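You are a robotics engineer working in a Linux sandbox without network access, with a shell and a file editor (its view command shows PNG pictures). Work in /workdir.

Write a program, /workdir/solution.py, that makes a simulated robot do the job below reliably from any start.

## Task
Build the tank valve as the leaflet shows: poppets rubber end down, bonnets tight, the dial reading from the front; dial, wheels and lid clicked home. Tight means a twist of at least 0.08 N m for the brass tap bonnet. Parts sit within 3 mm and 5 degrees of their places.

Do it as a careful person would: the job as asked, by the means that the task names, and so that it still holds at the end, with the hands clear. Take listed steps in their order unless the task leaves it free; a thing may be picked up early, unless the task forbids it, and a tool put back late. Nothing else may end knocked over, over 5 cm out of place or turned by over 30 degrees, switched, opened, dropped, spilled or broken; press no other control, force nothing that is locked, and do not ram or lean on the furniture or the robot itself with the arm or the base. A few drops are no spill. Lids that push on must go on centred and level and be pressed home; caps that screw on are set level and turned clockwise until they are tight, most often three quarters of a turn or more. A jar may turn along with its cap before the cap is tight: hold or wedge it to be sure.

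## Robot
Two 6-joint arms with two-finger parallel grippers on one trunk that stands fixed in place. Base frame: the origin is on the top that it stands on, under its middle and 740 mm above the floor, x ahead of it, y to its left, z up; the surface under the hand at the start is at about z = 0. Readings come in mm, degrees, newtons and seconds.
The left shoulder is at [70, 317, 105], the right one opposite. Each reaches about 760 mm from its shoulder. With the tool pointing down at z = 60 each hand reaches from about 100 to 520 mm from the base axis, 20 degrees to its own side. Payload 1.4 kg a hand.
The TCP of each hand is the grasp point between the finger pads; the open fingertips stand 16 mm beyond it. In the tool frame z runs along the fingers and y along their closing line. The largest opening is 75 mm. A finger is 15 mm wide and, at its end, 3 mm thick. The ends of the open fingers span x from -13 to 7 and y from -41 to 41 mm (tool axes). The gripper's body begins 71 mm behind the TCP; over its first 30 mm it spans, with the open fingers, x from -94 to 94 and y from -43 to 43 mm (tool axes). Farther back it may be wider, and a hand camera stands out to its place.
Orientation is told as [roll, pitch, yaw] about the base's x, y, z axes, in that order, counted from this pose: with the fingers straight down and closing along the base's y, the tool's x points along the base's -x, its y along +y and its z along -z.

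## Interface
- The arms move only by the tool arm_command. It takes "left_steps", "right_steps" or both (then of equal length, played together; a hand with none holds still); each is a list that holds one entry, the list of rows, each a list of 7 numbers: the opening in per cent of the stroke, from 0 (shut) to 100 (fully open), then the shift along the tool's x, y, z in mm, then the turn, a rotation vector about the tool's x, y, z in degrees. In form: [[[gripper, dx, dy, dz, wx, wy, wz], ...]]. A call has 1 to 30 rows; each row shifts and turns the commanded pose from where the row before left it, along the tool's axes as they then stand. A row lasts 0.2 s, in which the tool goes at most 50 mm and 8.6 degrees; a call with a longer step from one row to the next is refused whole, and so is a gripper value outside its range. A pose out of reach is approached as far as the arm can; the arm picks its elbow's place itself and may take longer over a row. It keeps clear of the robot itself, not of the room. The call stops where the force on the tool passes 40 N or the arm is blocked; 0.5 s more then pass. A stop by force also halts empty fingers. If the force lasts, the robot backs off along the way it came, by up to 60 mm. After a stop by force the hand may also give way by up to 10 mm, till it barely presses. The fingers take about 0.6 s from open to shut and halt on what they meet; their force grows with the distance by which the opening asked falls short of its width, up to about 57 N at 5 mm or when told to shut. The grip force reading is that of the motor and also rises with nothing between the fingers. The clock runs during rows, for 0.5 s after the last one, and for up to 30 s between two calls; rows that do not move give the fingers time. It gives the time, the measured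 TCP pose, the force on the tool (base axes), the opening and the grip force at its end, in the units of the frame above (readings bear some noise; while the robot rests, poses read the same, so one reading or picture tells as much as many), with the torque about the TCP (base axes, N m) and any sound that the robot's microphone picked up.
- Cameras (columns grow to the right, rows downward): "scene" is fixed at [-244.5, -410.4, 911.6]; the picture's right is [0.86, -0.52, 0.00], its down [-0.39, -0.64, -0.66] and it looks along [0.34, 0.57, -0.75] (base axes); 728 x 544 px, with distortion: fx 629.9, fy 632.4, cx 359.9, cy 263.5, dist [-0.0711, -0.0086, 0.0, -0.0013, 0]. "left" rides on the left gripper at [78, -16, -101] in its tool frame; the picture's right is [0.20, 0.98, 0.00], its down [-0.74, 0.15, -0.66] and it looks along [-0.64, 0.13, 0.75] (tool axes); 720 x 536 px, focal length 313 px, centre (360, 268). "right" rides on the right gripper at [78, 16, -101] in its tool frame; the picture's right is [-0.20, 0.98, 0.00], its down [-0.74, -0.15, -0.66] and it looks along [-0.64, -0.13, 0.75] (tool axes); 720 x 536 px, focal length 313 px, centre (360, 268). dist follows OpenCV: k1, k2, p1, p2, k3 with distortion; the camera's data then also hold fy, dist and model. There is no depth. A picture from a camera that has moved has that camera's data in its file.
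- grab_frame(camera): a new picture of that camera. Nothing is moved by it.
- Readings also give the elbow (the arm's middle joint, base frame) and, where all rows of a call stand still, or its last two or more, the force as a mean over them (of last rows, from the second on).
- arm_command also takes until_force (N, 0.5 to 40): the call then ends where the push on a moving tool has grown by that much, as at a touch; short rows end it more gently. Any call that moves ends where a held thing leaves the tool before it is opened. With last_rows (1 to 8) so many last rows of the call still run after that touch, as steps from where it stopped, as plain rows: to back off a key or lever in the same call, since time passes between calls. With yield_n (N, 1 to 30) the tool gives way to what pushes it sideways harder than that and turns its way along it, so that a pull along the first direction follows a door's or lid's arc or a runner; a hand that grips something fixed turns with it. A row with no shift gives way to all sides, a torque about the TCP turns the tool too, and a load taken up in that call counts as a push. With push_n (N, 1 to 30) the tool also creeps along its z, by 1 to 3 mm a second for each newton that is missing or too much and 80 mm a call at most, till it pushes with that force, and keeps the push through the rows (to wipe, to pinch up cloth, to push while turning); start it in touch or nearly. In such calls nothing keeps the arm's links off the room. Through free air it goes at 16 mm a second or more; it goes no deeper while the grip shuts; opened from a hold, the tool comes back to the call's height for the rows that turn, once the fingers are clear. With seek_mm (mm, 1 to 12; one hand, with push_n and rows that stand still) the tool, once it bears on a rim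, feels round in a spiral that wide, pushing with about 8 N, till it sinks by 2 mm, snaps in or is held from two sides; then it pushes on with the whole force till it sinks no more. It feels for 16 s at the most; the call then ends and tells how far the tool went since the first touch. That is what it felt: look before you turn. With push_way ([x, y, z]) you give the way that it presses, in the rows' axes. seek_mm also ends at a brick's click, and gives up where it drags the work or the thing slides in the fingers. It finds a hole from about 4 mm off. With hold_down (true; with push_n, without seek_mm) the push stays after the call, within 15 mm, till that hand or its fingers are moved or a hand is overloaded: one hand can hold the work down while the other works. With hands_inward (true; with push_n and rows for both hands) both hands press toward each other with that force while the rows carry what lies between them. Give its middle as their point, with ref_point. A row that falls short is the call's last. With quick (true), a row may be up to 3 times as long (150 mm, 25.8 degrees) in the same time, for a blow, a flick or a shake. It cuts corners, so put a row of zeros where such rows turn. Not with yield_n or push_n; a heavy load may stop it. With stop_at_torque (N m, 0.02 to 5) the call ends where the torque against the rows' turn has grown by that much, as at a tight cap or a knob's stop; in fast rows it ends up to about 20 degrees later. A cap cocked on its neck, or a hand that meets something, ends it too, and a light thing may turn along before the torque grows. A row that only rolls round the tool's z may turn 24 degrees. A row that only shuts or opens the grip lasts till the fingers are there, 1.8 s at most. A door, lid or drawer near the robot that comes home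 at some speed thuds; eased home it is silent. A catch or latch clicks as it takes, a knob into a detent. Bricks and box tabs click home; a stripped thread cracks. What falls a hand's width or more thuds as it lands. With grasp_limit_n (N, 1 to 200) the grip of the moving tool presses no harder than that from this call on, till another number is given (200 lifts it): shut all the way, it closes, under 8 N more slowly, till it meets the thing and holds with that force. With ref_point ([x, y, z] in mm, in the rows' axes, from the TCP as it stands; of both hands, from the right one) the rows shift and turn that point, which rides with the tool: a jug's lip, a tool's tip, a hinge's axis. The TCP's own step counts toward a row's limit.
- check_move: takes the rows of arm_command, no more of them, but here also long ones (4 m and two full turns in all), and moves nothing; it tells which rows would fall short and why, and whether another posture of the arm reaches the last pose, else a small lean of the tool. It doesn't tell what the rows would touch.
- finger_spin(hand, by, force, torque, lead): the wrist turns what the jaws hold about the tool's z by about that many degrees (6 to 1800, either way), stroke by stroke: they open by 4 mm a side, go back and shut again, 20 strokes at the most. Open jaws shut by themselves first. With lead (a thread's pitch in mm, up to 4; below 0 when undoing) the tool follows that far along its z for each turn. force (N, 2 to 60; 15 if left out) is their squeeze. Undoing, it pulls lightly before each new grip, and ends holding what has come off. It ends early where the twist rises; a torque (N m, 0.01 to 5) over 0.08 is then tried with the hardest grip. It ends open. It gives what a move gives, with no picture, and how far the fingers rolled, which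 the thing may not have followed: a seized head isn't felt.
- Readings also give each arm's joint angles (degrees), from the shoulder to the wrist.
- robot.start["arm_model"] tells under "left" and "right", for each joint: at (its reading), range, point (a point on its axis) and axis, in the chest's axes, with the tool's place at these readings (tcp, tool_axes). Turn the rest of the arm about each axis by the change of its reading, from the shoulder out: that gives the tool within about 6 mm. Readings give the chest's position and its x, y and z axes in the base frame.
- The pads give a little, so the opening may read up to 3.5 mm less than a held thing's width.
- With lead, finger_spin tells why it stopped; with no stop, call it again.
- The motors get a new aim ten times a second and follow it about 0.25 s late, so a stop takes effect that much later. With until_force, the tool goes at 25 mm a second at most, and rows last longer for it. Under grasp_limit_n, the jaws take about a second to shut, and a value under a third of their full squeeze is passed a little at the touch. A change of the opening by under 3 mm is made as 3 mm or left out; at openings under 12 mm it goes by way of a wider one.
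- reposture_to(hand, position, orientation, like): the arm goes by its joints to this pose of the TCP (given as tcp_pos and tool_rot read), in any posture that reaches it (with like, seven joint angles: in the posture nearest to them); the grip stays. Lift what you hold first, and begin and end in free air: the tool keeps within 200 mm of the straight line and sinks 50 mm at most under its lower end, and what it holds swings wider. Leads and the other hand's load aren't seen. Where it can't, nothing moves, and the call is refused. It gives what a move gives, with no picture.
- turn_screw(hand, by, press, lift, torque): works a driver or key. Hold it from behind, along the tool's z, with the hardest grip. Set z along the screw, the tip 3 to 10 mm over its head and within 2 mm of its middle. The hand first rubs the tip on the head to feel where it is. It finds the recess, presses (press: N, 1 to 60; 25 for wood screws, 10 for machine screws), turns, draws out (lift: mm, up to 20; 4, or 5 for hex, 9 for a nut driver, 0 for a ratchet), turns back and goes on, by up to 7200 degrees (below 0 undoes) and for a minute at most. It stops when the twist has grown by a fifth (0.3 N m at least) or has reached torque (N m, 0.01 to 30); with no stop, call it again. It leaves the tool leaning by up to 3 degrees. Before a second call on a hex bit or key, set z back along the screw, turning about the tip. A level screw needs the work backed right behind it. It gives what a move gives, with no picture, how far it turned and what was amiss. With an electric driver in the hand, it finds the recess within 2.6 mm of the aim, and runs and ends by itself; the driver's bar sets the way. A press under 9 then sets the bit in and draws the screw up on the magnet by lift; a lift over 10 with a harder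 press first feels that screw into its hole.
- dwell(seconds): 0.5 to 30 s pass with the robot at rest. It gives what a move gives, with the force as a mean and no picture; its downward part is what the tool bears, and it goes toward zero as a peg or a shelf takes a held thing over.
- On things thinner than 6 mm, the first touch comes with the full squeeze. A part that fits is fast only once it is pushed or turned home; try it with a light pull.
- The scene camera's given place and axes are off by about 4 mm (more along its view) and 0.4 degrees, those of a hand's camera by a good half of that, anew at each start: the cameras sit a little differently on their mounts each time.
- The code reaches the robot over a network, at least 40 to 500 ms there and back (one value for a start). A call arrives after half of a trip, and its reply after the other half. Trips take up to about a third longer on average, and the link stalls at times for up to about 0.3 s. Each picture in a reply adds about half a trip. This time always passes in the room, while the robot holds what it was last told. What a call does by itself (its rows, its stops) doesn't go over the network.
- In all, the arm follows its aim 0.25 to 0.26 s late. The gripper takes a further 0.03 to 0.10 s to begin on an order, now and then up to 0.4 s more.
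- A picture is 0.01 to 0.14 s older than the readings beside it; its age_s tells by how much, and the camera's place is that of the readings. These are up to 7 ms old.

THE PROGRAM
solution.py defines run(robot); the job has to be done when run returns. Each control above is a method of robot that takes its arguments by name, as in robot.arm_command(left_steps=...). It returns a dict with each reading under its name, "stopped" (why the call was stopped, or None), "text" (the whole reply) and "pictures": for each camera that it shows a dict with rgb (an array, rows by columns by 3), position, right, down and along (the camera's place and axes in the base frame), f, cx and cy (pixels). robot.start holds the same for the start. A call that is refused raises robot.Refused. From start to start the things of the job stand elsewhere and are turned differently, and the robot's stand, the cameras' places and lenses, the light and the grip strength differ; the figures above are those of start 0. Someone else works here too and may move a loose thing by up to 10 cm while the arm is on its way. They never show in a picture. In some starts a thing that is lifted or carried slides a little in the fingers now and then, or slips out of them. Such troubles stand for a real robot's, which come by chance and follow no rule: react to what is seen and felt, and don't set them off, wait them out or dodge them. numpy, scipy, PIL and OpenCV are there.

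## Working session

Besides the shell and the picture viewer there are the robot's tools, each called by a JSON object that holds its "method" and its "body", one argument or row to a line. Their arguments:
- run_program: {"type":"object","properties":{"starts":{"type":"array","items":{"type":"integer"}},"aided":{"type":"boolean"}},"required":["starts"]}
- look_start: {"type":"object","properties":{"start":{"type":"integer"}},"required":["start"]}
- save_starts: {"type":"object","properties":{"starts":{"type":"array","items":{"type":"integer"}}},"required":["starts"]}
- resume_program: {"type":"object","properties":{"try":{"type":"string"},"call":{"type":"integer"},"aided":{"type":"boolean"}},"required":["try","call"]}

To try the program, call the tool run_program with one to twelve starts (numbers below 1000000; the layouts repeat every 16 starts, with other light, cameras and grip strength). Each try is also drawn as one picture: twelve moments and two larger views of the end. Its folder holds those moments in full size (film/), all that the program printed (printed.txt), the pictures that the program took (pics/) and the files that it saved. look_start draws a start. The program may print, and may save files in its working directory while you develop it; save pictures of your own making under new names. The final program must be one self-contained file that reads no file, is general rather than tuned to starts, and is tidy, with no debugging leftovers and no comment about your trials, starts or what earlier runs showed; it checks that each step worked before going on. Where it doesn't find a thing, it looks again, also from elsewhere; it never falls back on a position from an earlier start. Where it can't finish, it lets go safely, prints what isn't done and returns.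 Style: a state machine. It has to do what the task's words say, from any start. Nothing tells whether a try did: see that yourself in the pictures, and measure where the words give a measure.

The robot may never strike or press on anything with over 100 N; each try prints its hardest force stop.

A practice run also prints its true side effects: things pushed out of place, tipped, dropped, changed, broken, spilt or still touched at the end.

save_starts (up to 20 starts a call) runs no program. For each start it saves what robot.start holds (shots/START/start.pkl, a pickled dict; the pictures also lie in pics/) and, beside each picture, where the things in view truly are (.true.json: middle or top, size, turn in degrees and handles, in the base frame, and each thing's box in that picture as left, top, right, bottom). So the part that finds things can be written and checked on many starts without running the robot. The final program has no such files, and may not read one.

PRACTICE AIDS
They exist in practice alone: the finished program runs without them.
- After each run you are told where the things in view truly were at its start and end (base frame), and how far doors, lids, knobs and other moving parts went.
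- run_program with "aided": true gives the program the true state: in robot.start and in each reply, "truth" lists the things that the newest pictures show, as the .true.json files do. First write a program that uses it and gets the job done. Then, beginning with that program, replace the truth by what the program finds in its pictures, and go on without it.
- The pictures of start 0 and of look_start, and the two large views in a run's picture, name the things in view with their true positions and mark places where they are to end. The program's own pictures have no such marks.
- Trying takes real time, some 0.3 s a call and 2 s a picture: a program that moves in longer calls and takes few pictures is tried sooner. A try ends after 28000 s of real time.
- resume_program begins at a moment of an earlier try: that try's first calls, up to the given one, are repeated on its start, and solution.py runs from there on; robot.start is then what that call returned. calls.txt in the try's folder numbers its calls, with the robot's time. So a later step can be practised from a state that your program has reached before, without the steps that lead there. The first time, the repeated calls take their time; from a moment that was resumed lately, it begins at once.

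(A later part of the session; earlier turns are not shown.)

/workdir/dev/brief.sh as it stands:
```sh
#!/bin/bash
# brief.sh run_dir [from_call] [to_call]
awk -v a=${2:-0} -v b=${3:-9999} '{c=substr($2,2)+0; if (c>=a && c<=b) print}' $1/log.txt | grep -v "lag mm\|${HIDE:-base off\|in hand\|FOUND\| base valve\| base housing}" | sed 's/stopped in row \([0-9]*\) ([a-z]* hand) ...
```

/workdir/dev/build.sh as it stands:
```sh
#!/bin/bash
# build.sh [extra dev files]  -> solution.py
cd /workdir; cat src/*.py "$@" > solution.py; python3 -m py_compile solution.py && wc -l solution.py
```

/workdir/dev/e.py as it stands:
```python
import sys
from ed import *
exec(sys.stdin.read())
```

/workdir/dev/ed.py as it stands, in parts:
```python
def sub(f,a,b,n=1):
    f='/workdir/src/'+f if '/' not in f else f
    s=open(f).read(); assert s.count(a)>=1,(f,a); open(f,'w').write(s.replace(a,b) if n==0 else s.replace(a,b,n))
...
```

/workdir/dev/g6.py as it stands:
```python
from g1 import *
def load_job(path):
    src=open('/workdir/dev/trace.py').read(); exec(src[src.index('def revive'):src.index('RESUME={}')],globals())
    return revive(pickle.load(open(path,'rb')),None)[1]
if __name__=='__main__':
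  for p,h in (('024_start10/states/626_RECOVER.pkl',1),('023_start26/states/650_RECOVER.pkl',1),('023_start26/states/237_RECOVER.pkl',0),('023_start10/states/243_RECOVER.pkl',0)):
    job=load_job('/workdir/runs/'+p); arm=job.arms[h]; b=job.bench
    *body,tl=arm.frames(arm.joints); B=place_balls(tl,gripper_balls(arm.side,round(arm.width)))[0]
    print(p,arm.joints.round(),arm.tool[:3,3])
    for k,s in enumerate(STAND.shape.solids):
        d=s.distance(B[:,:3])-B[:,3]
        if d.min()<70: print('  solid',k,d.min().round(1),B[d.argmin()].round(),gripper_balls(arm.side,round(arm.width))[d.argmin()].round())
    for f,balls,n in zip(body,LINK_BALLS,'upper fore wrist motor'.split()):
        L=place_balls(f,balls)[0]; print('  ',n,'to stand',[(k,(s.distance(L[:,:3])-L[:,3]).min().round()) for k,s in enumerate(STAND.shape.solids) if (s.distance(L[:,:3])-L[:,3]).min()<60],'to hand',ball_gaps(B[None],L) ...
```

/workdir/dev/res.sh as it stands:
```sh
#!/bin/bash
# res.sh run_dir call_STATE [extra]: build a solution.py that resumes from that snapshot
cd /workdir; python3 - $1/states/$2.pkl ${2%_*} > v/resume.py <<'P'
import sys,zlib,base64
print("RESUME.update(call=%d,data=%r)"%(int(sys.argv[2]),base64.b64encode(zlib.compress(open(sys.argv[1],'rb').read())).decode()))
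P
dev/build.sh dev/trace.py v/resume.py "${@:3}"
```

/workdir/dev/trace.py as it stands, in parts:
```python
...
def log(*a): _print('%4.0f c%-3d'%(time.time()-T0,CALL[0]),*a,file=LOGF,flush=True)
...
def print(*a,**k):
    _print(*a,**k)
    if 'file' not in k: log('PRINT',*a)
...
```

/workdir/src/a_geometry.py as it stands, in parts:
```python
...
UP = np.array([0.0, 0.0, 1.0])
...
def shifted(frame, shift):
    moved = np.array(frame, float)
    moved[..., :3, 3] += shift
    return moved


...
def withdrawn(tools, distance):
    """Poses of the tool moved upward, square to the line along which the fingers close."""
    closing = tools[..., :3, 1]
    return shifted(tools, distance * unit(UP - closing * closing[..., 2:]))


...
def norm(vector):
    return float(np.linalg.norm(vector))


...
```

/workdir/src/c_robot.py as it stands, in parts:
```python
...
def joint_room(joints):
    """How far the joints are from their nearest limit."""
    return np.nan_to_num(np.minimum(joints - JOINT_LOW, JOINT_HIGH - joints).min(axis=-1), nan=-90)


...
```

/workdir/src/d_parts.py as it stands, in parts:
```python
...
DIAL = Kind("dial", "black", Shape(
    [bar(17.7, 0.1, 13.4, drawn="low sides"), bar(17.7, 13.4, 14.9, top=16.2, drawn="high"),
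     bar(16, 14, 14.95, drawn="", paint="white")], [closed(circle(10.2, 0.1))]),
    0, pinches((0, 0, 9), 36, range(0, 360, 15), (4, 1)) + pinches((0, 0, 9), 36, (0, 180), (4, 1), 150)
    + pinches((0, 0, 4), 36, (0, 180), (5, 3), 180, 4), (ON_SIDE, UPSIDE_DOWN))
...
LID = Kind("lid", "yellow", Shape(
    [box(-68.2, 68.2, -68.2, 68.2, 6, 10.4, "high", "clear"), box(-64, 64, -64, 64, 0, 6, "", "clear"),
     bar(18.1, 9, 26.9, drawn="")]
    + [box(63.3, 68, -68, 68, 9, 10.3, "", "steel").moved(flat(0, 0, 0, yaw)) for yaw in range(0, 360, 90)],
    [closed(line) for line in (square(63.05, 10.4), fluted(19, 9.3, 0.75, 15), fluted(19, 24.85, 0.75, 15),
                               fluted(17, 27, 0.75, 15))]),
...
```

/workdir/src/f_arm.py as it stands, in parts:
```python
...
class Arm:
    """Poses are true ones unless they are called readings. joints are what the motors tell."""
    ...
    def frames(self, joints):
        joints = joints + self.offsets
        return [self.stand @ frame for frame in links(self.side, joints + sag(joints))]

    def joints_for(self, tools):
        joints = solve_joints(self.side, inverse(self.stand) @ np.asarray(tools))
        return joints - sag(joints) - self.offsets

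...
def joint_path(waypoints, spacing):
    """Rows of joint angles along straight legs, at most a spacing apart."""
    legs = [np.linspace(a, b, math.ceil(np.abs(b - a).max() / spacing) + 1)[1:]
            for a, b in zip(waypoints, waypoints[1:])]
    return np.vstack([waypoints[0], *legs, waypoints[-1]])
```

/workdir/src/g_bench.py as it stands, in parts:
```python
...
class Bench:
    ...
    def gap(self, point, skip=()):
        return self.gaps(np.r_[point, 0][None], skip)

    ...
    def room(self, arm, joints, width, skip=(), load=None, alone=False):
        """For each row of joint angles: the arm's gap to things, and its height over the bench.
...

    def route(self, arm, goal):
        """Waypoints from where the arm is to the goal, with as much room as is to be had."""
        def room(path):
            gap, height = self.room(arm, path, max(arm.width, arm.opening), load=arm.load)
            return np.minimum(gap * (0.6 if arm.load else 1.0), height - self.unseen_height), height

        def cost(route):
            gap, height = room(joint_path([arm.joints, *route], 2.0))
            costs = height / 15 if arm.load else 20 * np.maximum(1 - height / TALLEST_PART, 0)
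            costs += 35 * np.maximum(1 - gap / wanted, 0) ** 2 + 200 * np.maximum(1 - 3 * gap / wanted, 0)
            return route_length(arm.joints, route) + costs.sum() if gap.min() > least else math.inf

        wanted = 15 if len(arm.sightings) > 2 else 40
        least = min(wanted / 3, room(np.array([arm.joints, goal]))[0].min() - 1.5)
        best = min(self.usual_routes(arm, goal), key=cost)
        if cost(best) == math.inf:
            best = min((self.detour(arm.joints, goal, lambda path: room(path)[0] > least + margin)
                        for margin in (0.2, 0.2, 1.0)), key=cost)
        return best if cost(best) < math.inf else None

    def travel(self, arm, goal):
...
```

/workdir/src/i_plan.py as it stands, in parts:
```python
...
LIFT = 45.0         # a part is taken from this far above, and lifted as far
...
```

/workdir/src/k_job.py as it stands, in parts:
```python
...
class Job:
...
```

```bash
cd /workdir && cat dev/g1.py | head -30; python3 dev/e.py <<'E'
sub('g_bench.py','''        return best if cost(best) < math.inf else None
''','''        if cost(best) == math.inf:
            return None
        return self.lowered(arm, best, cost) if arm.load else best
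''')
sub('g_bench.py','''    def route(self, arm, goal):
''','''    def lowered(self, arm, route, cost):
        """A route brought down as far as that pays, so that a part that slips does not fall far."""
        points = joint_path([arm.joints, *route], 10.0)[1:-1]
        least, indices = cost(points), np.arange(len(points) - 1)
        for (depth, spread), middle in itertools.product(((40, 3), (20, 3), (20, 2), (10, 1)), indices):
            depths = depth * np.maximum(1 - np.abs(indices - middle) / spread, 0)
            tools = shifted(arm.frames(points[:-1])[-1], -np.outer(depths, UP))
            lower = np.vstack([arm.joints_for(tools), points[-1]])
            if joint_room(lower[:-1][depths > 0]).min() > 5 and (price := cost(lower)) < least:
                points, least = lower, price
        return list(points)

    def route(self, arm, goal):
''')
E
dev/build.sh; cat > dev/g7.py <<'P'
from g6 import *
import glob,time
for p in sorted(glob.glob('/workdir/runs/025_start15[23]/states/*INSERT.pkl')):
    job=load_job(p); arm=job.arm; b=job.bench; m=job.move
    goal=arm.joints.copy(); arm.joints=arm.joints_for(withdrawn(m.start@m.grip.tool,LIFT))[0]
    out=[]
    for low in (0,1):
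        L=Bench.lowered
        if not low: Bench.lowered=lambda s,a,r,c:r
        t=time.time(); r=b.route(arm,goal); t=time.time()-t; Bench.lowered=L
        path=joint_path([arm.joints,*r],1.0); gap,h=b.room(arm,path,arm.width,load=arm.load)
        T=arm.frames(path)[-1][:,:3,3]; s=np.r_[0,np.cumsum(np.linalg.norm(np.diff(T,axis=0),axis=1))]
        print(p[-24:],m.thing.kind.name[:8].ljust(8),low,'%.1fs len %4.0f gap %2.0f'%(t,s[-1],gap.min()),np.interp(np.linspace(0,s[-1],14),s,h).round().astype(int))
P
cd dev; OMP_NUM_THREADS=1 python3 g7.py
```

```text
from lib import *
from multiprocessing import Pool
K={k.name:k for k in list(KINDS.values())+[VALVE,STAND]}
def setup(st):
    r=FakeRobot(st); arms=[Arm(r,'left'),Arm(r,'right')]; b=Bench(arms)
    for a in arms: a.joints=PARKED.copy(); a.sightings=[0]*7
    b.things+=[Thing(K[n],p,K[n] in (VALVE,LEAFLET)) for n,p in pickle.load(open('/workdir/dev/layouts.pkl','rb'))[st] if K[n] is not STAND]; b.valve=b.things[1]
    b.ground=[t.pose[:2,3] for t in b.things[2:] if t.kind is not LEAFLET]
    return b
def describe(step,m):
    tp=m.start@m.grip.tool; tq=m.goal@m.grip.tool
    return f'  {step.title:16s} {m.thing.kind.name[:7]} {m.arm.name:5s} cost {m.cost:5.1f} from {m.thing.pose[:2,3].round()} tilt {angle_between(tp[:3,2],-UP):.0f}/{angle_between(tq[:3,2],-UP):.0f} w {m.grip.width} bite {m.grip.bite} {"" if m.final else "RELAY "+str(m.goal[:3,3].round())+" %.0f>%.0f"%(angle_between(m.start[:3,2],UP),angle_between(m.goal[:3,2],UP))}'
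def do_step(b,P,step,out,only=None):
    """returns the number of moves, 0 if none"""
    for k in range(8):
        th=[only] if only else b.find(step.kind)
        t=time.time(); m=step.kind is HOUSING and not only and P.rescue(step,LEAFLET_STEPS[9:]) or P.plan(step,th)
        if m is None: out.append(f'  {step.title}: NO PLAN {[to_step(x.pose) for x in th]} {time.time()-t:.1f}s'); break
        if not m.final or m.cost>15 or time.time()-t>3 or only: out.append(describe(step,m)+f' {time.time()-t:.1f}s')
        m.thing.pose=m.goal
        if m.final: m.thing.seated=True; m.thing.pose=step.seat(b.base(step).pose,step.home,m.goal); return k+1
    th[0].pose=step.seat(b.base(step).pose,step.home); th[0].seated=True; return 0
def go(st):
    b=setup(st); P=Planner(b); out=[f'== {st} valve {to_step(b.valve.pose)}']
    for step in LEAFLET_STEPS: do_step(b,P,step,out)
    return '\n'.join(out)
if __name__=='__main__':
    with Pool(2) as p:
        for o in p.imap(go,[int(a) for a in sys.argv[1:]] or range(16)): print(o)
2526 solution.py
52/states/050_INSERT.pkl poppet   0 0.2s len  194 gap 19 [ 55  61  66  71  75  80  83  87  90  93  95  97  99 100]
52/states/050_INSERT.pkl poppet   1 0.3s len  198 gap 19 [ 55  57  58  59  60  61  65  68  75  84  92  97  99 100]
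52/states/069_INSERT.pkl poppet   0 0.3s len  248 gap 17 [ 45  63  82 101 120 122 121 120 118 116 113 110 105 100]
52/states/069_INSERT.pkl poppet   1 1.1s len  227 gap 17 [ 45  61  68  55  60  70  82  95 105 110 112 109 105 100]
52/states/090_INSERT.pkl bonnet   0 0.3s len  293 gap 20 [ 45  67  90  99 103 105 108 109 110 111 111 111 111 111]
52/states/090_INSERT.pkl bonnet   1 1.3s len  277 gap 19 [ 45  58  61  64  61  60  59  60  68  79  95 107 111 111]
52/states/176_INSERT.pkl bonnet   0 0.3s len  637 gap 17 [ 46  89 131 126 123 121 121 122 123 126 130 135 136 111]
52/states/176_INSERT.pkl bonnet   1 0.9s len  659 gap 15 [ 46  90 130 114  91  75  67  66  71  82 103 122 132 111]
52/states/270_INSERT.pkl rotor    0 0.6s len  317 gap 18 [ 44  67  91 115 129 126 123 122 122 122 124 127 128 105]
52/states/270_INSERT.pkl rotor    1 3.2s len  331 gap 17 [ 44  68  87  64  62  57  68  85 108 122 123 126 113 105]
52/states/289_INSERT.pkl dial     0 0.3s len  553 gap 13 [ 45  59  73  86  99 112 125 137 148 160 171 182 150 111]
52/states/289_INSERT.pkl dial     1 0.8s len  516 gap 12 [ 45  58  62  63  60  55  59  63  80 103 120 133 144 111]
52/states/308_INSERT.pkl red whee 0 0.3s len  243 gap 19 [ 44  61  79  95 106 115 122 127 130 132 132 130 127 123]
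52/states/308_INSERT.pkl red whee 1 0.9s len  236 gap 17 [ 44  61  70  68  63  61  71  83  98 109 118 125 127 123]
52/states/328_INSERT.pkl green wh 0 0.2s len  316 gap  9 [ 44  68  91  97 100 103 106 108 111 113 116 118 120 122]
52/states/328_INSERT.pkl green wh 1 0.3s len  301 gap  9 [ 44  66  76  77  79  83  88  92 100 108 115 118 120 122]
52/states/348_INSERT.pkl housing  0 0.4s len  386 gap 12 [ 46  60  75  89 103 117 131 145 158 172 186 169 144 121]
52/states/348_INSERT.pkl housing  1 0.9s len  387 gap 12 [ 46  60  75  89 103 117 131 141 151 168 185 169 144 121]
52/states/372_INSERT.pkl hose stu 0 0.3s len  439 gap 16 [ 43  76 108 140 164 162 160 157 154 151 146 142 136 130]
52/states/372_INSERT.pkl hose stu 1 0.7s len  411 gap 16 [ 43  73 102 128 118 116 129 137 140 139 143 141 136 130]
52/states/390_INSERT.pkl hose stu 0 0.2s len  335 gap 14 [ 44  69  82  89  95 101 106 111 115 119 122 125 128 130]
52/states/390_INSERT.pkl hose stu 1 0.5s len  343 gap 11 [ 44  69  73  66  65  64  68  74  84  94 104 113 122 130]
52/states/413_INSERT.pkl lid      0 0.4s len  542 gap 18 [ 42  76 110 145 151 148 145 143 141 139 138 136 135 133]
52/states/413_INSERT.pkl lid      1 0.9s len  516 gap 18 [ 42  72 102 109  94  91  96 110 126 133 137 136 135 133]
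53/states/047_INSERT.pkl poppet   0 0.1s len  175 gap 15 [ 46  50  55  59  63  68  72  76  80  84  89  93  97 101]
53/states/047_INSERT.pkl poppet   1 0.2s len  175 gap 15 [ 46  50  55  59  63  68  72  76  80  84  89  93  97 101]
53/states/075_INSERT.pkl poppet   0 0.4s len  263 gap 20 [ 55  59  63  68  78  86  93  99 104 110 115 119 120 101]
53/states/075_INSERT.pkl poppet   1 2.6s len  290 gap 19 [ 55  59  63  60  58  64  72  90 103 109 104 111 122 101]
53/states/102_INSERT.pkl bonnet   0 0.5s len  338 gap  9 [ 47  72  95  86  78  71  67  64  65  68  74  83  93 107]
53/states/102_INSERT.pkl bonnet   1 2.6s len  344 gap  9 [ 47  72  81  67  59  62  63  65  65  68  74  82  92 107]
53/states/203_INSERT.pkl bonnet   0 0.3s len  497 gap 19 [ 45  83 121 128 112 105 105 107 112 117 124 128 125 106]
53/states/203_INSERT.pkl bonnet   1 0.8s len  452 gap 13 [ 45  77  58  56  60  65  64  62  80  97 110 119 123 106]
```

```bash
cd /workdir && cat > dev/inject2.py <<'P'


# ---- dev only: let go of parts before they click, to test the pressing ----
_ins=Job.insert; _press=Arm.press
def _insert(self):
    step=self.step; old=step.release
    if step.press: step.release={DIAL:79.0,LID:114.0}.get(step.kind,100.0); Arm.press=lambda s,f:None
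    try: return _ins(self)
    finally: step.release=old; Arm.press=_press
Job.insert=_insert
P
ls runs/025_start152/states | tr '\n' ' '; grep -n "MOVE" runs/025_start152/log.txt | cut -c1-120
```

```text
041_PLAN.pkl 050_INSERT.pkl 059_CHECK.pkl 060_PLAN.pkl 069_INSERT.pkl 080_CHECK.pkl 081_PLAN.pkl 090_INSERT.pkl 103_CHECK.pkl 104_SCREW.pkl 166_CHECK.pkl 167_PLAN.pkl 176_INSERT.pkl 199_CHECK.pkl 200_SCREW.pkl 260_CHECK.pkl 261_PLAN.pkl 270_INSERT.pkl 279_CHECK.pkl 280_PLAN.pkl 289_INSERT.pkl 298_CHECK.pkl 299_PLAN.pkl 308_INSERT.pkl 319_CHECK.pkl 320_PLAN.pkl 328_INSERT.pkl 338_CHECK.pkl 339_PLAN.pkl 348_INSERT.pkl 360_CHECK.pkl 361_PLAN.pkl 372_INSERT.pkl 380_CHECK.pkl 381_PLAN.pkl 390_INSERT.pkl 403_CHECK.pkl 404_PLAN.pkl 413_INSERT.pkl 424_CHECK.pkl 81: 311 c41  MOVE left poppet left cost 5.1 from [306.1 209.2  23.8] tilt 8/8 w 12 bite 4 final
139: 329 c60  MOVE right poppet left cost 6.4 from [240.8 108.9  14.1] tilt 8/8 w 12 bite 4 final
199: 347 c81  MOVE left bonnet left cost 4.8 from [182.  202.8  16.2] tilt 8/8 w 22 bite 4.0 final
390: 441 c167 MOVE right bonnet left cost 46.1 from [171.8 405.2  10.9] tilt 37/52 w 25 bite 4 final
610: 550 c261 MOVE rotor left cost 5.1 from [448.1  77.6  10. ] tilt 0/0 w 20 bite 4 final
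666: 569 c280 MOVE dial left cost 4.4 from [381.8 410.    7.5] tilt 0/0 w 36 bite 4 final
720: 592 c299 MOVE red wheel left cost 3.5 from [160.5  91.    8. ] tilt 8/8 w 33 bite 4 final
779: 614 c320 MOVE green wheel left cost 4.5 from [464.7 195.2   8. ] tilt 15/15 w 33 bite 4 final
835: 633 c339 MOVE housing right cost 4.4 from [ 423.  -242.8   37.6] tilt 15/15 w 3 bite 8 final
897: 655 c361 MOVE left hose stub left cost 9.2 from [ 157.7 -210.5   18.9] tilt 23/23 w 31.5 bite 5 final
956: 680 c381 MOVE right hose stub right cost 7.0 from [ 294.3 -362.8   18.9] tilt 15/15 w 31.5 bite 5 final
1021: 702 c404 MOVE lid left cost 5.6 from [519.3 335.4  13.4] tilt 15/15 w 37 bite 5 final
```

```bash
cd /workdir && dev/res.sh runs/025_start152 280_PLAN dev/inject2.py
```

```text
2684 solution.py
```

{"method": "resume_program", "body": {
  "try": "025_start152",
  "call": 280
}}

```text
start 152: the program ran to its end; ended at 959 s after 164 calls; force stops 0; side effects: none; picture: runs/026_start152/film.png
truly, at the start (base frame, mm): tap poppet middle [304.0, 209.0, 24.0], turned -58.0 degrees; tap poppet middle [239.0, 108.0, 14.0], turned -70.0 degrees; gauge magnet rotor middle [447.0, 79.0, 10.0], turned -122.0 degrees; yellow valve housing middle [422.0, -243.0, 38.0], turned 71.0 degrees; vent hose stub middle [294.0, -362.0, 19.0], turned -177.0 degrees; vent hose stub middle [158.0, -210.0, 19.0], turned -14.0 degrees; brass tap bonnet middle [180.0, 203.0, 16.0], turned -97.0 degrees; red hand wheel middle [160.0, 91.0, 8.0], turned 33.0 degrees; brass tap bonnet middle [172.0, 406.0, 11.0], turned -15.0 degrees; green hand wheel middle [463.0, 196.0, 8.0], turned 21.0 degrees; level dial middle [382.0, 410.0, 8.0], turned 67.0 degrees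; clear housing lid middle [519.0, 334.0, 14.0], turned 18.0 degrees; small drilled block middle [315.0, 192.0, 11.0], turned -58.0 degrees; tank valve leaflet middle [662.0, -111.0, 133.0], turned -92.0 degrees
truly, at the end (base frame, mm): yellow valve housing middle [315.0, 0.0, 78.0], turned 90.0 degrees; vent hose stub middle [315.0, -77.0, 97.0], turned -90.0 degrees; vent hose stub middle [315.0, 78.0, 97.0], turned 90.0 degrees; brass tap bonnet middle [329.0, 27.0, 88.0], turned 121.0 degrees; red hand wheel middle [329.0, 27.0, 101.0], turned -30.0 degrees; green hand wheel middle [329.0, -27.0, 101.0], turned -30.0 degrees; level dial middle [293.0, 0.0, 82.0], turned -90.0 degrees; clear housing lid middle [315.0, 1.0, 124.0], turned 0.0 degrees; small drilled block middle [315.0, 192.0, 11.0], turned -58.0 degrees
The valve is built.
```

```bash
cd /workdir && HIDE="base off\|in hand\|FOUND\| base valve\| base housing\| load \|confirm" W=210 dev/brief.sh runs/026_start152 280 460 | awk '/CHECK/{p=1} /MOVE/{p=0} p || /PRINT/' | head -90
```

```text
c297 CHECK
c298 check dial q0.93 163 at [293.4 -0.1 83.2] tilt 0.4 yaw -0.4
c298 off [ 0.1 -0. 1.4 0. -0.4 -0.3] likeness fast False
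c298 PRESS
c299 arm l 17 t710 tcp [254.5, 46.9, 132.8] F [1.0, -1.4, 1.0] w 0.0
c300 arm l 16 t714 tcp [290.9, 1.5, 133.1] F [0.3, -0.4, 0.8] w 0.0
c302 arm l 2 t715 tcp [293.1, 0.3, 116.9] F [-0.8, 0.4, 1.0] w 0.0
c303 arm l 6 u7 t718 tcp [292.6, -0.5, 110.2] F [-1.2, 0.5, -0.6] w 0.0 STOP6
c304 arm l 8 {'until_force': np.float64(15.75)} t719 tcp [291.9, -0.7, 109.0] F [-0.6, 0.7, -0.6] w 0.0 heard: snap STOP6
c305 arm l 4 t721 tcp [293.2, -0.6, 133.2] F [0.1, -0.6, 0.1] w 0.0
c305 CHECK
c306 check dial q0.95 148 at [293.5 -0.1 81.5] tilt 1.0 yaw 1.4
c306 off [ 0.1 -0.2 -0.3 -1. 0.2 1.4] likeness fast True
c306 SURVEY
c306 PLAN
c321 CHECK
c322 check red wheel q0.83 239 at [329.4 27. 102.8] tilt 0.7 yaw 59.2
c322 off [-0. -0. 1.8 -0.7 0.1 0. ] likeness fast False
c322 PRESS
c324 arm l 2 t748 tcp [325.8, 29.4, 133.0] F [0.9, -1.0, 0.3] w 0.0
c325 arm l 1 t749 tcp [327.5, 27.7, 134.6] F [-0.8, 0.3, -0.6] w 0.0
c326 arm l 1 t750 tcp [327.1, 28.9, 133.0] F [1.2, -1.5, 0.5] w 0.0
c327 arm l 5 u7 t752 tcp [325.8, 29.0, 129.1] F [-0.7, 1.2, -0.3] w 0.0 STOP5
c328 arm l 8 {'until_force': np.float64(15.75)} t754 tcp [325.6, 29.1, 128.6] F [2.1, -1.5, 6.7] w 0.0 STOP5
c329 arm l 1 t755 tcp [326.9, 29.0, 128.9] F [-0.1, 1.3, -1.1] w 0.0
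c330 arm l 11 {'until_force': np.float64(26.25)} t757 tcp [326.1, 29.2, 127.0] F [-0.3, -0.7, 6.2] w 0.0 heard: snap STOP9
c331 arm l 1 t758 tcp [325.9, 29.0, 127.3] F [0.7, -0.7, 4.8] w 0.0
c332 arm l 4 t760 tcp [325.6, 30.1, 150.1] F [-1.4, 1.0, -1.7] w 0.0
c332 CHECK
c333 check red wheel q0.80 213 at [329.3 27.1 101.5] tilt 0.4 yaw 59.9
c333 off [ 0.1 0.1 0.5 -0.3 -0.1 -0. ] likeness fast True
c333 SURVEY
c333 PLAN
c350 CHECK
c351 check green wheel q0.85 263 at [329.2 -27.2 102. ] tilt 0.4 yaw -149.7
c351 off [ 0.3 -0. 1. -0.3 -0.3 -0. ] likeness fast False
c351 PRESS
c353 arm l 2 t788 tcp [325.6, -22.6, 133.5] F [0.4, -0.4, 0.9] w 0.0
c354 arm l 6 u7 t790 tcp [325.2, -23.5, 129.8] F [-0.8, -0.1, 1.6] w 0.0 STOP6
c355 arm l 8 {'until_force': np.float64(15.75)} t792 tcp [325.4, -23.0, 128.0] F [-1.1, 0.1, 1.6] w 0.0 heard: snap STOP6
c356 arm l 4 t793 tcp [326.2, -23.1, 151.6] F [-0.5, -0.3, 0.3] w 0.0
c356 CHECK
c357 check green wheel q0.86 236 at [329.4 -27.3 100.7] tilt 0.3 yaw -119.9
c357 off [ 0.2 0.1 -0.3 -0.3 -0.1 -0. ] likeness fast True
c357 SURVEY
c357 PLAN
c378 CHECK
c379 check housing q0.85 665 at [316.1 0.4 77. ] tilt 0.1 yaw -0.1
c379 off [ 0.8 0.5 -0.7 0.1 -0.1 -0.1] likeness fast False
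c379 SURVEY
c379 PLAN
c399 CHECK
c400 check hose stub q0.88 374 at [315.3 78.2 97. ] tilt 0.2 yaw 89.6
c400 off [ 0.4 1. 0.6 0. -0.1 -0.3] likeness fast False
c400 SURVEY
c400 PLAN
c420 CHECK
c421 check hose stub q0.92 320 at [315.8 -77.3 96.4] tilt 0.6 yaw -90.2
c421 off [ 0.1 0. 0.4 0.3 0.2 -0. ] likeness fast False
c421 SURVEY
c421 PLAN
c442 CHECK
c443 check lid q0.87 680 at [317.1 1.4 123. ] tilt 0.2 yaw -0.5
c443 off [ 1. 1. 0.9 -0.3 0.3 -0.4] likeness fast True
c443 FINISH
c444 arm l 13 t959 tcp [285.0, 300.0, 433.0] F [0.5, -0.7, 0.4] w 46.5
c444 PRINT The valve is built.
```

```bash
cd /workdir && W=210 dev/brief.sh runs/026_start152 428 443; for d in runs/025_start1{43,44,45,46,47}; do echo $d; awk '/MOVE lid/{p=1} p' $d/log.txt | grep "heard\|check lid\| off \[" | grep -v "base off" | sed 's/  */ /g' | cut -c1-170; done
```

```text
c428 arm l 5 t920 tcp [518.6, 336.4, 73.9] F [-1.2, 0.5, -1.5] w 36.6
c429 load lid q0.82 760 at [519.8 333.8 56.9] tilt 0.3 yaw 18.3
c429 CARRY
c430 arm l 23 t926 tcp [312.6, 3.9, 163.7] F [1.6, -0.7, 0.1] w 36.6
c430 INSERT
c431 load lid q0.84 761 at [314.8 1.4 145.5] tilt 0.3 yaw -0.2
c431 over seat [ -1.2 2.2 133.3 0.5 0.8 -0.1]
c432 arm l 3 u10 t928 tcp [313.6, 1.6, 149.4] F [0.7, -1.3, 0.5] w 36.6
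c433 load lid q0.76 761 at [316.3 -0.9 130.9] tilt 0.7 yaw -0.5
c433 over seat [ 1.1 -0.2 116.5 -0.1 -0.6 -0.2]
c434 arm l 1 t930 tcp [313.1, 1.0, 151.3] F [-1.3, 1.8, -1.7] w 36.6
c435 arm l 1 t931 tcp [312.9, 1.9, 151.0] F [-0.8, -0.1, -0.5] w 36.6
c436 arm l 3 u7 t932 tcp [312.3, 2.2, 147.9] F [-1.0, 0.0, -1.2] w 36.6
c437 load lid q0.83 761 at [314.5 -0.1 129.6] tilt 0.2 yaw -0.2
c437 over seat [ -1. 0.7 115.5 0.3 -0.1 -0.2]
c438 arm l 3 {'push_n': 9, 'seek_mm': 5} t950 tcp [314.5, 5.0, 140.9] F [0.0, -2.5, 8.5] w 36.3 the left tool went since the first touch: [0.7, 1.3, -0.2]
c439 arm l 1 t951 tcp [314.4, 4.8, 141.4] F [-1.7, -0.4, 2.1] w 36.3
c440 load lid q0.81 755 at [316.9 2.5 123.1] tilt 0.4 yaw 0.2
c440 over seat [ 0.5 0.3 109.6 0.1 0.3 0.1]
c440 RELEASE
c441 arm l 3 t953 tcp [312.1, 11.4, 139.1] F [-0.8, 0.7, 2.1] w 46.5
c442 arm l 3 t954 tcp [310.6, 13.0, 160.7] F [-1.6, 0.5, -0.8] w 46.5 heard: snap
c442 CHECK
c443 check lid q0.87 680 at [317.1 1.4 123. ] tilt 0.2 yaw -0.5
c443 off [ 1. 1. 0.9 -0.3 0.3 -0.4] likeness fast True
c443 FINISH
runs/025_start143
 665 c462 arm l 7 {'until_force': np.float64(13.5)} t872 tcp [317.1, -89.0, 142.2] F [-2.1, 2.4, 0.2] w 36.6 heard: snap stopped in row 7 (left hand): the force on the to
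 667 c465 check lid q0.80 722 at [314.7 -98.4 122.3] tilt 0.1 yaw -0.2
 667 c465 off [-1.5 0.4 0.7 -0.1 0.1 -0.3] likeness fast True
runs/025_start144
 693 c444 arm l 7 {'until_force': np.float64(13.5)} t882 tcp [315.3, 250.5, 140.7] F [-2.5, -0.2, -0.8] w 36.7 heard: snap stopped in row 5 (left hand): the force on the 
 695 c447 check lid q0.81 719 at [316. 251.6 121.3] tilt 0.1 yaw -0.1
 695 c447 off [-0.4 -0.3 -0.6 0.3 0.1 -0.1] likeness fast True
runs/025_start145
 765 c499 arm r 7 {'until_force': np.float64(13.5)} t1008 tcp [312.1, -302.6, 138.3] F [-0.4, -0.3, -0.9] w 36.7 heard: snap stopped in row 4 (right hand): the force on t
 767 c502 check lid q0.84 779 at [ 314.4 -299.8 123. ] tilt 0.6 yaw -0.5
 767 c502 off [-0.6 0.4 0.6 0.7 -0.1 -0.5] likeness fast True
runs/025_start146
 749 c442 arm l 7 {'until_force': np.float64(13.5)} t1016 tcp [312.1, -110.9, 153.7] F [-1.6, 1.6, -2.4] w 36.6 heard: snap stopped in row 7 (left hand): the force on the
 750 c445 check lid q0.85 730 at [317.4 -98.6 121.3] tilt 0.2 yaw -0.1
 750 c445 off [ 0.7 0.5 -0.2 -0. 0.2 -0.6] likeness fast True
runs/025_start147
 651 c420 arm l 7 {'until_force': np.float64(13.5)} t871 tcp [322.5, -96.8, 143.9] F [-0.1, 2.4, 0.2] w 36.5 heard: snap stopped in row 7 (left hand): the force on the to
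 653 c423 check lid q0.84 716 at [316.2 -97.3 121.4] tilt 0.9 yaw -0.0
 653 c423 off [-0.5 0.2 -0.4 0.1 0.8 -0.1] likeness fast True
```

```bash
cd /workdir
dev/build.sh; awk 'length>120 {print FILENAME": "FNR": "length}' src/*.py; python3 - <<'P'
import ast,re,collections
src=open('solution.py').read(); t=ast.parse(src)
names=collections.Counter(re.findall(r'[A-Za-z_]\w*',re.sub(r'#.*|""".*?"""','',src,flags=0)))
for n in ast.walk(t):
    if isinstance(n,(ast.FunctionDef,ast.ClassDef)) and names[n.name]<2: print('unused def',n.name)
    if isinstance(n,ast.Name) and isinstance(n.ctx,ast.Store) and names[n.id]<2: print('unused name',n.id,n.lineno)
    if isinstance(n,ast.Attribute) and isinstance(n.ctx,ast.Store) and names[n.attr]<2: print('unused attr',n.attr,n.lineno)
    if isinstance(n,ast.alias) and names[n.asname or n.name]<2: print('unused import',n.name)
    if isinstance(n,ast.FunctionDef):
        used={x.id for x in ast.walk(n) if isinstance(x,ast.Name) and isinstance(x.ctx,ast.Load)}
        for a in n.args.args:
            if a.arg not in used and a.arg!='self': print('unused arg',n.name,a.arg)
        for x in ast.walk(n):
            if isinstance(x,ast.Name) and isinstance(x.ctx,ast.Store) and x.id not in used and x.id!='_': print('unused local',n.name,x.id)
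# defaults never overridden
calls=collections.defaultdict(list)
for n in ast.walk(t):
    if isinstance(n,ast.Call):
        calls[getattr(n.func,'id',getattr(n.func,'attr',None))].append(n)
for n in ast.walk(t):
    if isinstance(n,ast.FunctionDef) and n.args.defaults:
        args=[a.arg for a in n.args.args if a.arg!='self']
        for a in args[-len(n.args.defaults):]:
            i=args.index(a)
            if calls[n.name] and not any(len(c.args)>i or any(k.arg in(a,None) for k in c.keywords) or any(isinstance(x,ast.Starred) for x in c.args) for c in calls[n.name]): print('default never overridden',n.name,a)
P
```

```text
2526 solution.py
src/f_arm.py: 208: 123
src/g_bench.py: 64: 121
src/h_find.py: 24: 122
src/h_find.py: 122: 127
src/h_spot.py: 95: 124
src/h_spot.py: 103: 122
src/h_spot.py: 171: 154
src/h_spot.py: 172: 125
src/h_spot.py: 181: 125
src/h_spot.py: 199: 129
src/h_spot.py: 225: 122
src/h_spot.py: 262: 123
src/h_spot.py: 266: 125
src/i_plan.py: 43: 126
src/i_plan.py: 74: 123
src/i_plan.py: 113: 122
src/i_plan.py: 136: 133
src/i_plan.py: 188: 122
src/i_plan.py: 195: 124
src/k_job.py: 297: 129
src/k_job.py: 404: 122
unused def __post_init__
unused def calibrate
unused def survey
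unused def approach
unused def grasp
unused def set_down
unused def insert
unused def screw
unused def align
unused def check
unused def recover
unused def finish
default never overridden housing_shape outer
default never overridden housing_shape inner
default never overridden housing_shape top
default never overridden housing_shape floor
default never overridden housing_shape hole
default never overridden housing_shape slot
default never overridden housing_shape sill
default never overridden stub_shape faces
default never overridden stub_shape half
default never overridden stub_shape web
default never overridden stub_shape top
default never overridden stub_shape end
default never overridden inside border
default never overridden gap skip
default never overridden free_spots count
```

```bash
cd /workdir && python3 - <<'P'
import glob,re,numpy as np
for d in sorted(glob.glob('runs/025_*')):
    L=open(d+'/log.txt').read().split('\n'); out=[]; cur=None
    for l in L:
        if l.endswith(' SCREW'): cur=[]; out.append(cur)
        elif 'stop_at_torque' in l and cur is not None and ('0.1}' in l or '0.2}' in l):
            n=int(re.search(r'arm . (\d+)',l).group(1)); m=re.search(r'stopped in row (\d+)',l); k=int(m.group(1)) if m else n
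            cur.append((k/n*(120 if n==17 else 60 if n==9 else 20),bool(m),'0.2}' in l))
        elif ' off [' in l and 'base' not in l and cur is not None: cur.append(re.search(r'off \[([^\]]*)\]',l).group(1).split()[2]); cur=None
    print(d[-3:],[(round(sum(x[0] for x in c if isinstance(x,tuple))),'stops',sum(x[1] for x in c if isinstance(x,tuple)),'last %.0f'%[x for x in c if isinstance(x,tuple)][-1][0],'z',c[-1]) for c in out])
P
```

```text
138 [(1450, 'stops', 2, 'last 16', 'z', '1.1'), (1453, 'stops', 2, 'last 13', 'z', '0.5')]
143 [(1456, 'stops', 2, 'last 16', 'z', '0.2'), (1456, 'stops', 2, 'last 16', 'z', '0.2')]
144 [(1451, 'stops', 2, 'last 18', 'z', '1.1'), (1453, 'stops', 2, 'last 13', 'z', '1.8')]
145 [(1456, 'stops', 2, 'last 16', 'z', '0.1'), (1456, 'stops', 2, 'last 16', 'z', '2.'), (20, 'stops', 2, 'last 5', 'z', '-0.6')]
146 [(1451, 'stops', 2, 'last 18', 'z', '0.6'), (1451, 'stops', 2, 'last 18', 'z', '1.')]
147 [(1455, 'stops', 2, 'last 15', 'z', '-0.5'), (1455, 'stops', 2, 'last 15', 'z', '0.3')]
148 [(1478, 'stops', 2, 'last 16', 'z', '1.2'), (1449, 'stops', 2, 'last 16', 'z', '1.6')]
149 [(1449, 'stops', 2, 'last 16', 'z', '-0.7'), (1456, 'stops', 2, 'last 16', 'z', '0.4')]
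150 [(1449, 'stops', 2, 'last 16', 'z', '0.1'), (1449, 'stops', 2, 'last 16', 'z', '0.6')]
151 [(1449, 'stops', 2, 'last 16', 'z', '-0.1'), (1449, 'stops', 2, 'last 16', 'z', '0.3')]
152 [(1455, 'stops', 2, 'last 15', 'z', '0.4'), (1455, 'stops', 2, 'last 15', 'z', '1.2')]
153 [(1423, 'stops', 2, 'last 18', 'z', '0.9'), (1456, 'stops', 2, 'last 16', 'z', '-0.3')]
```

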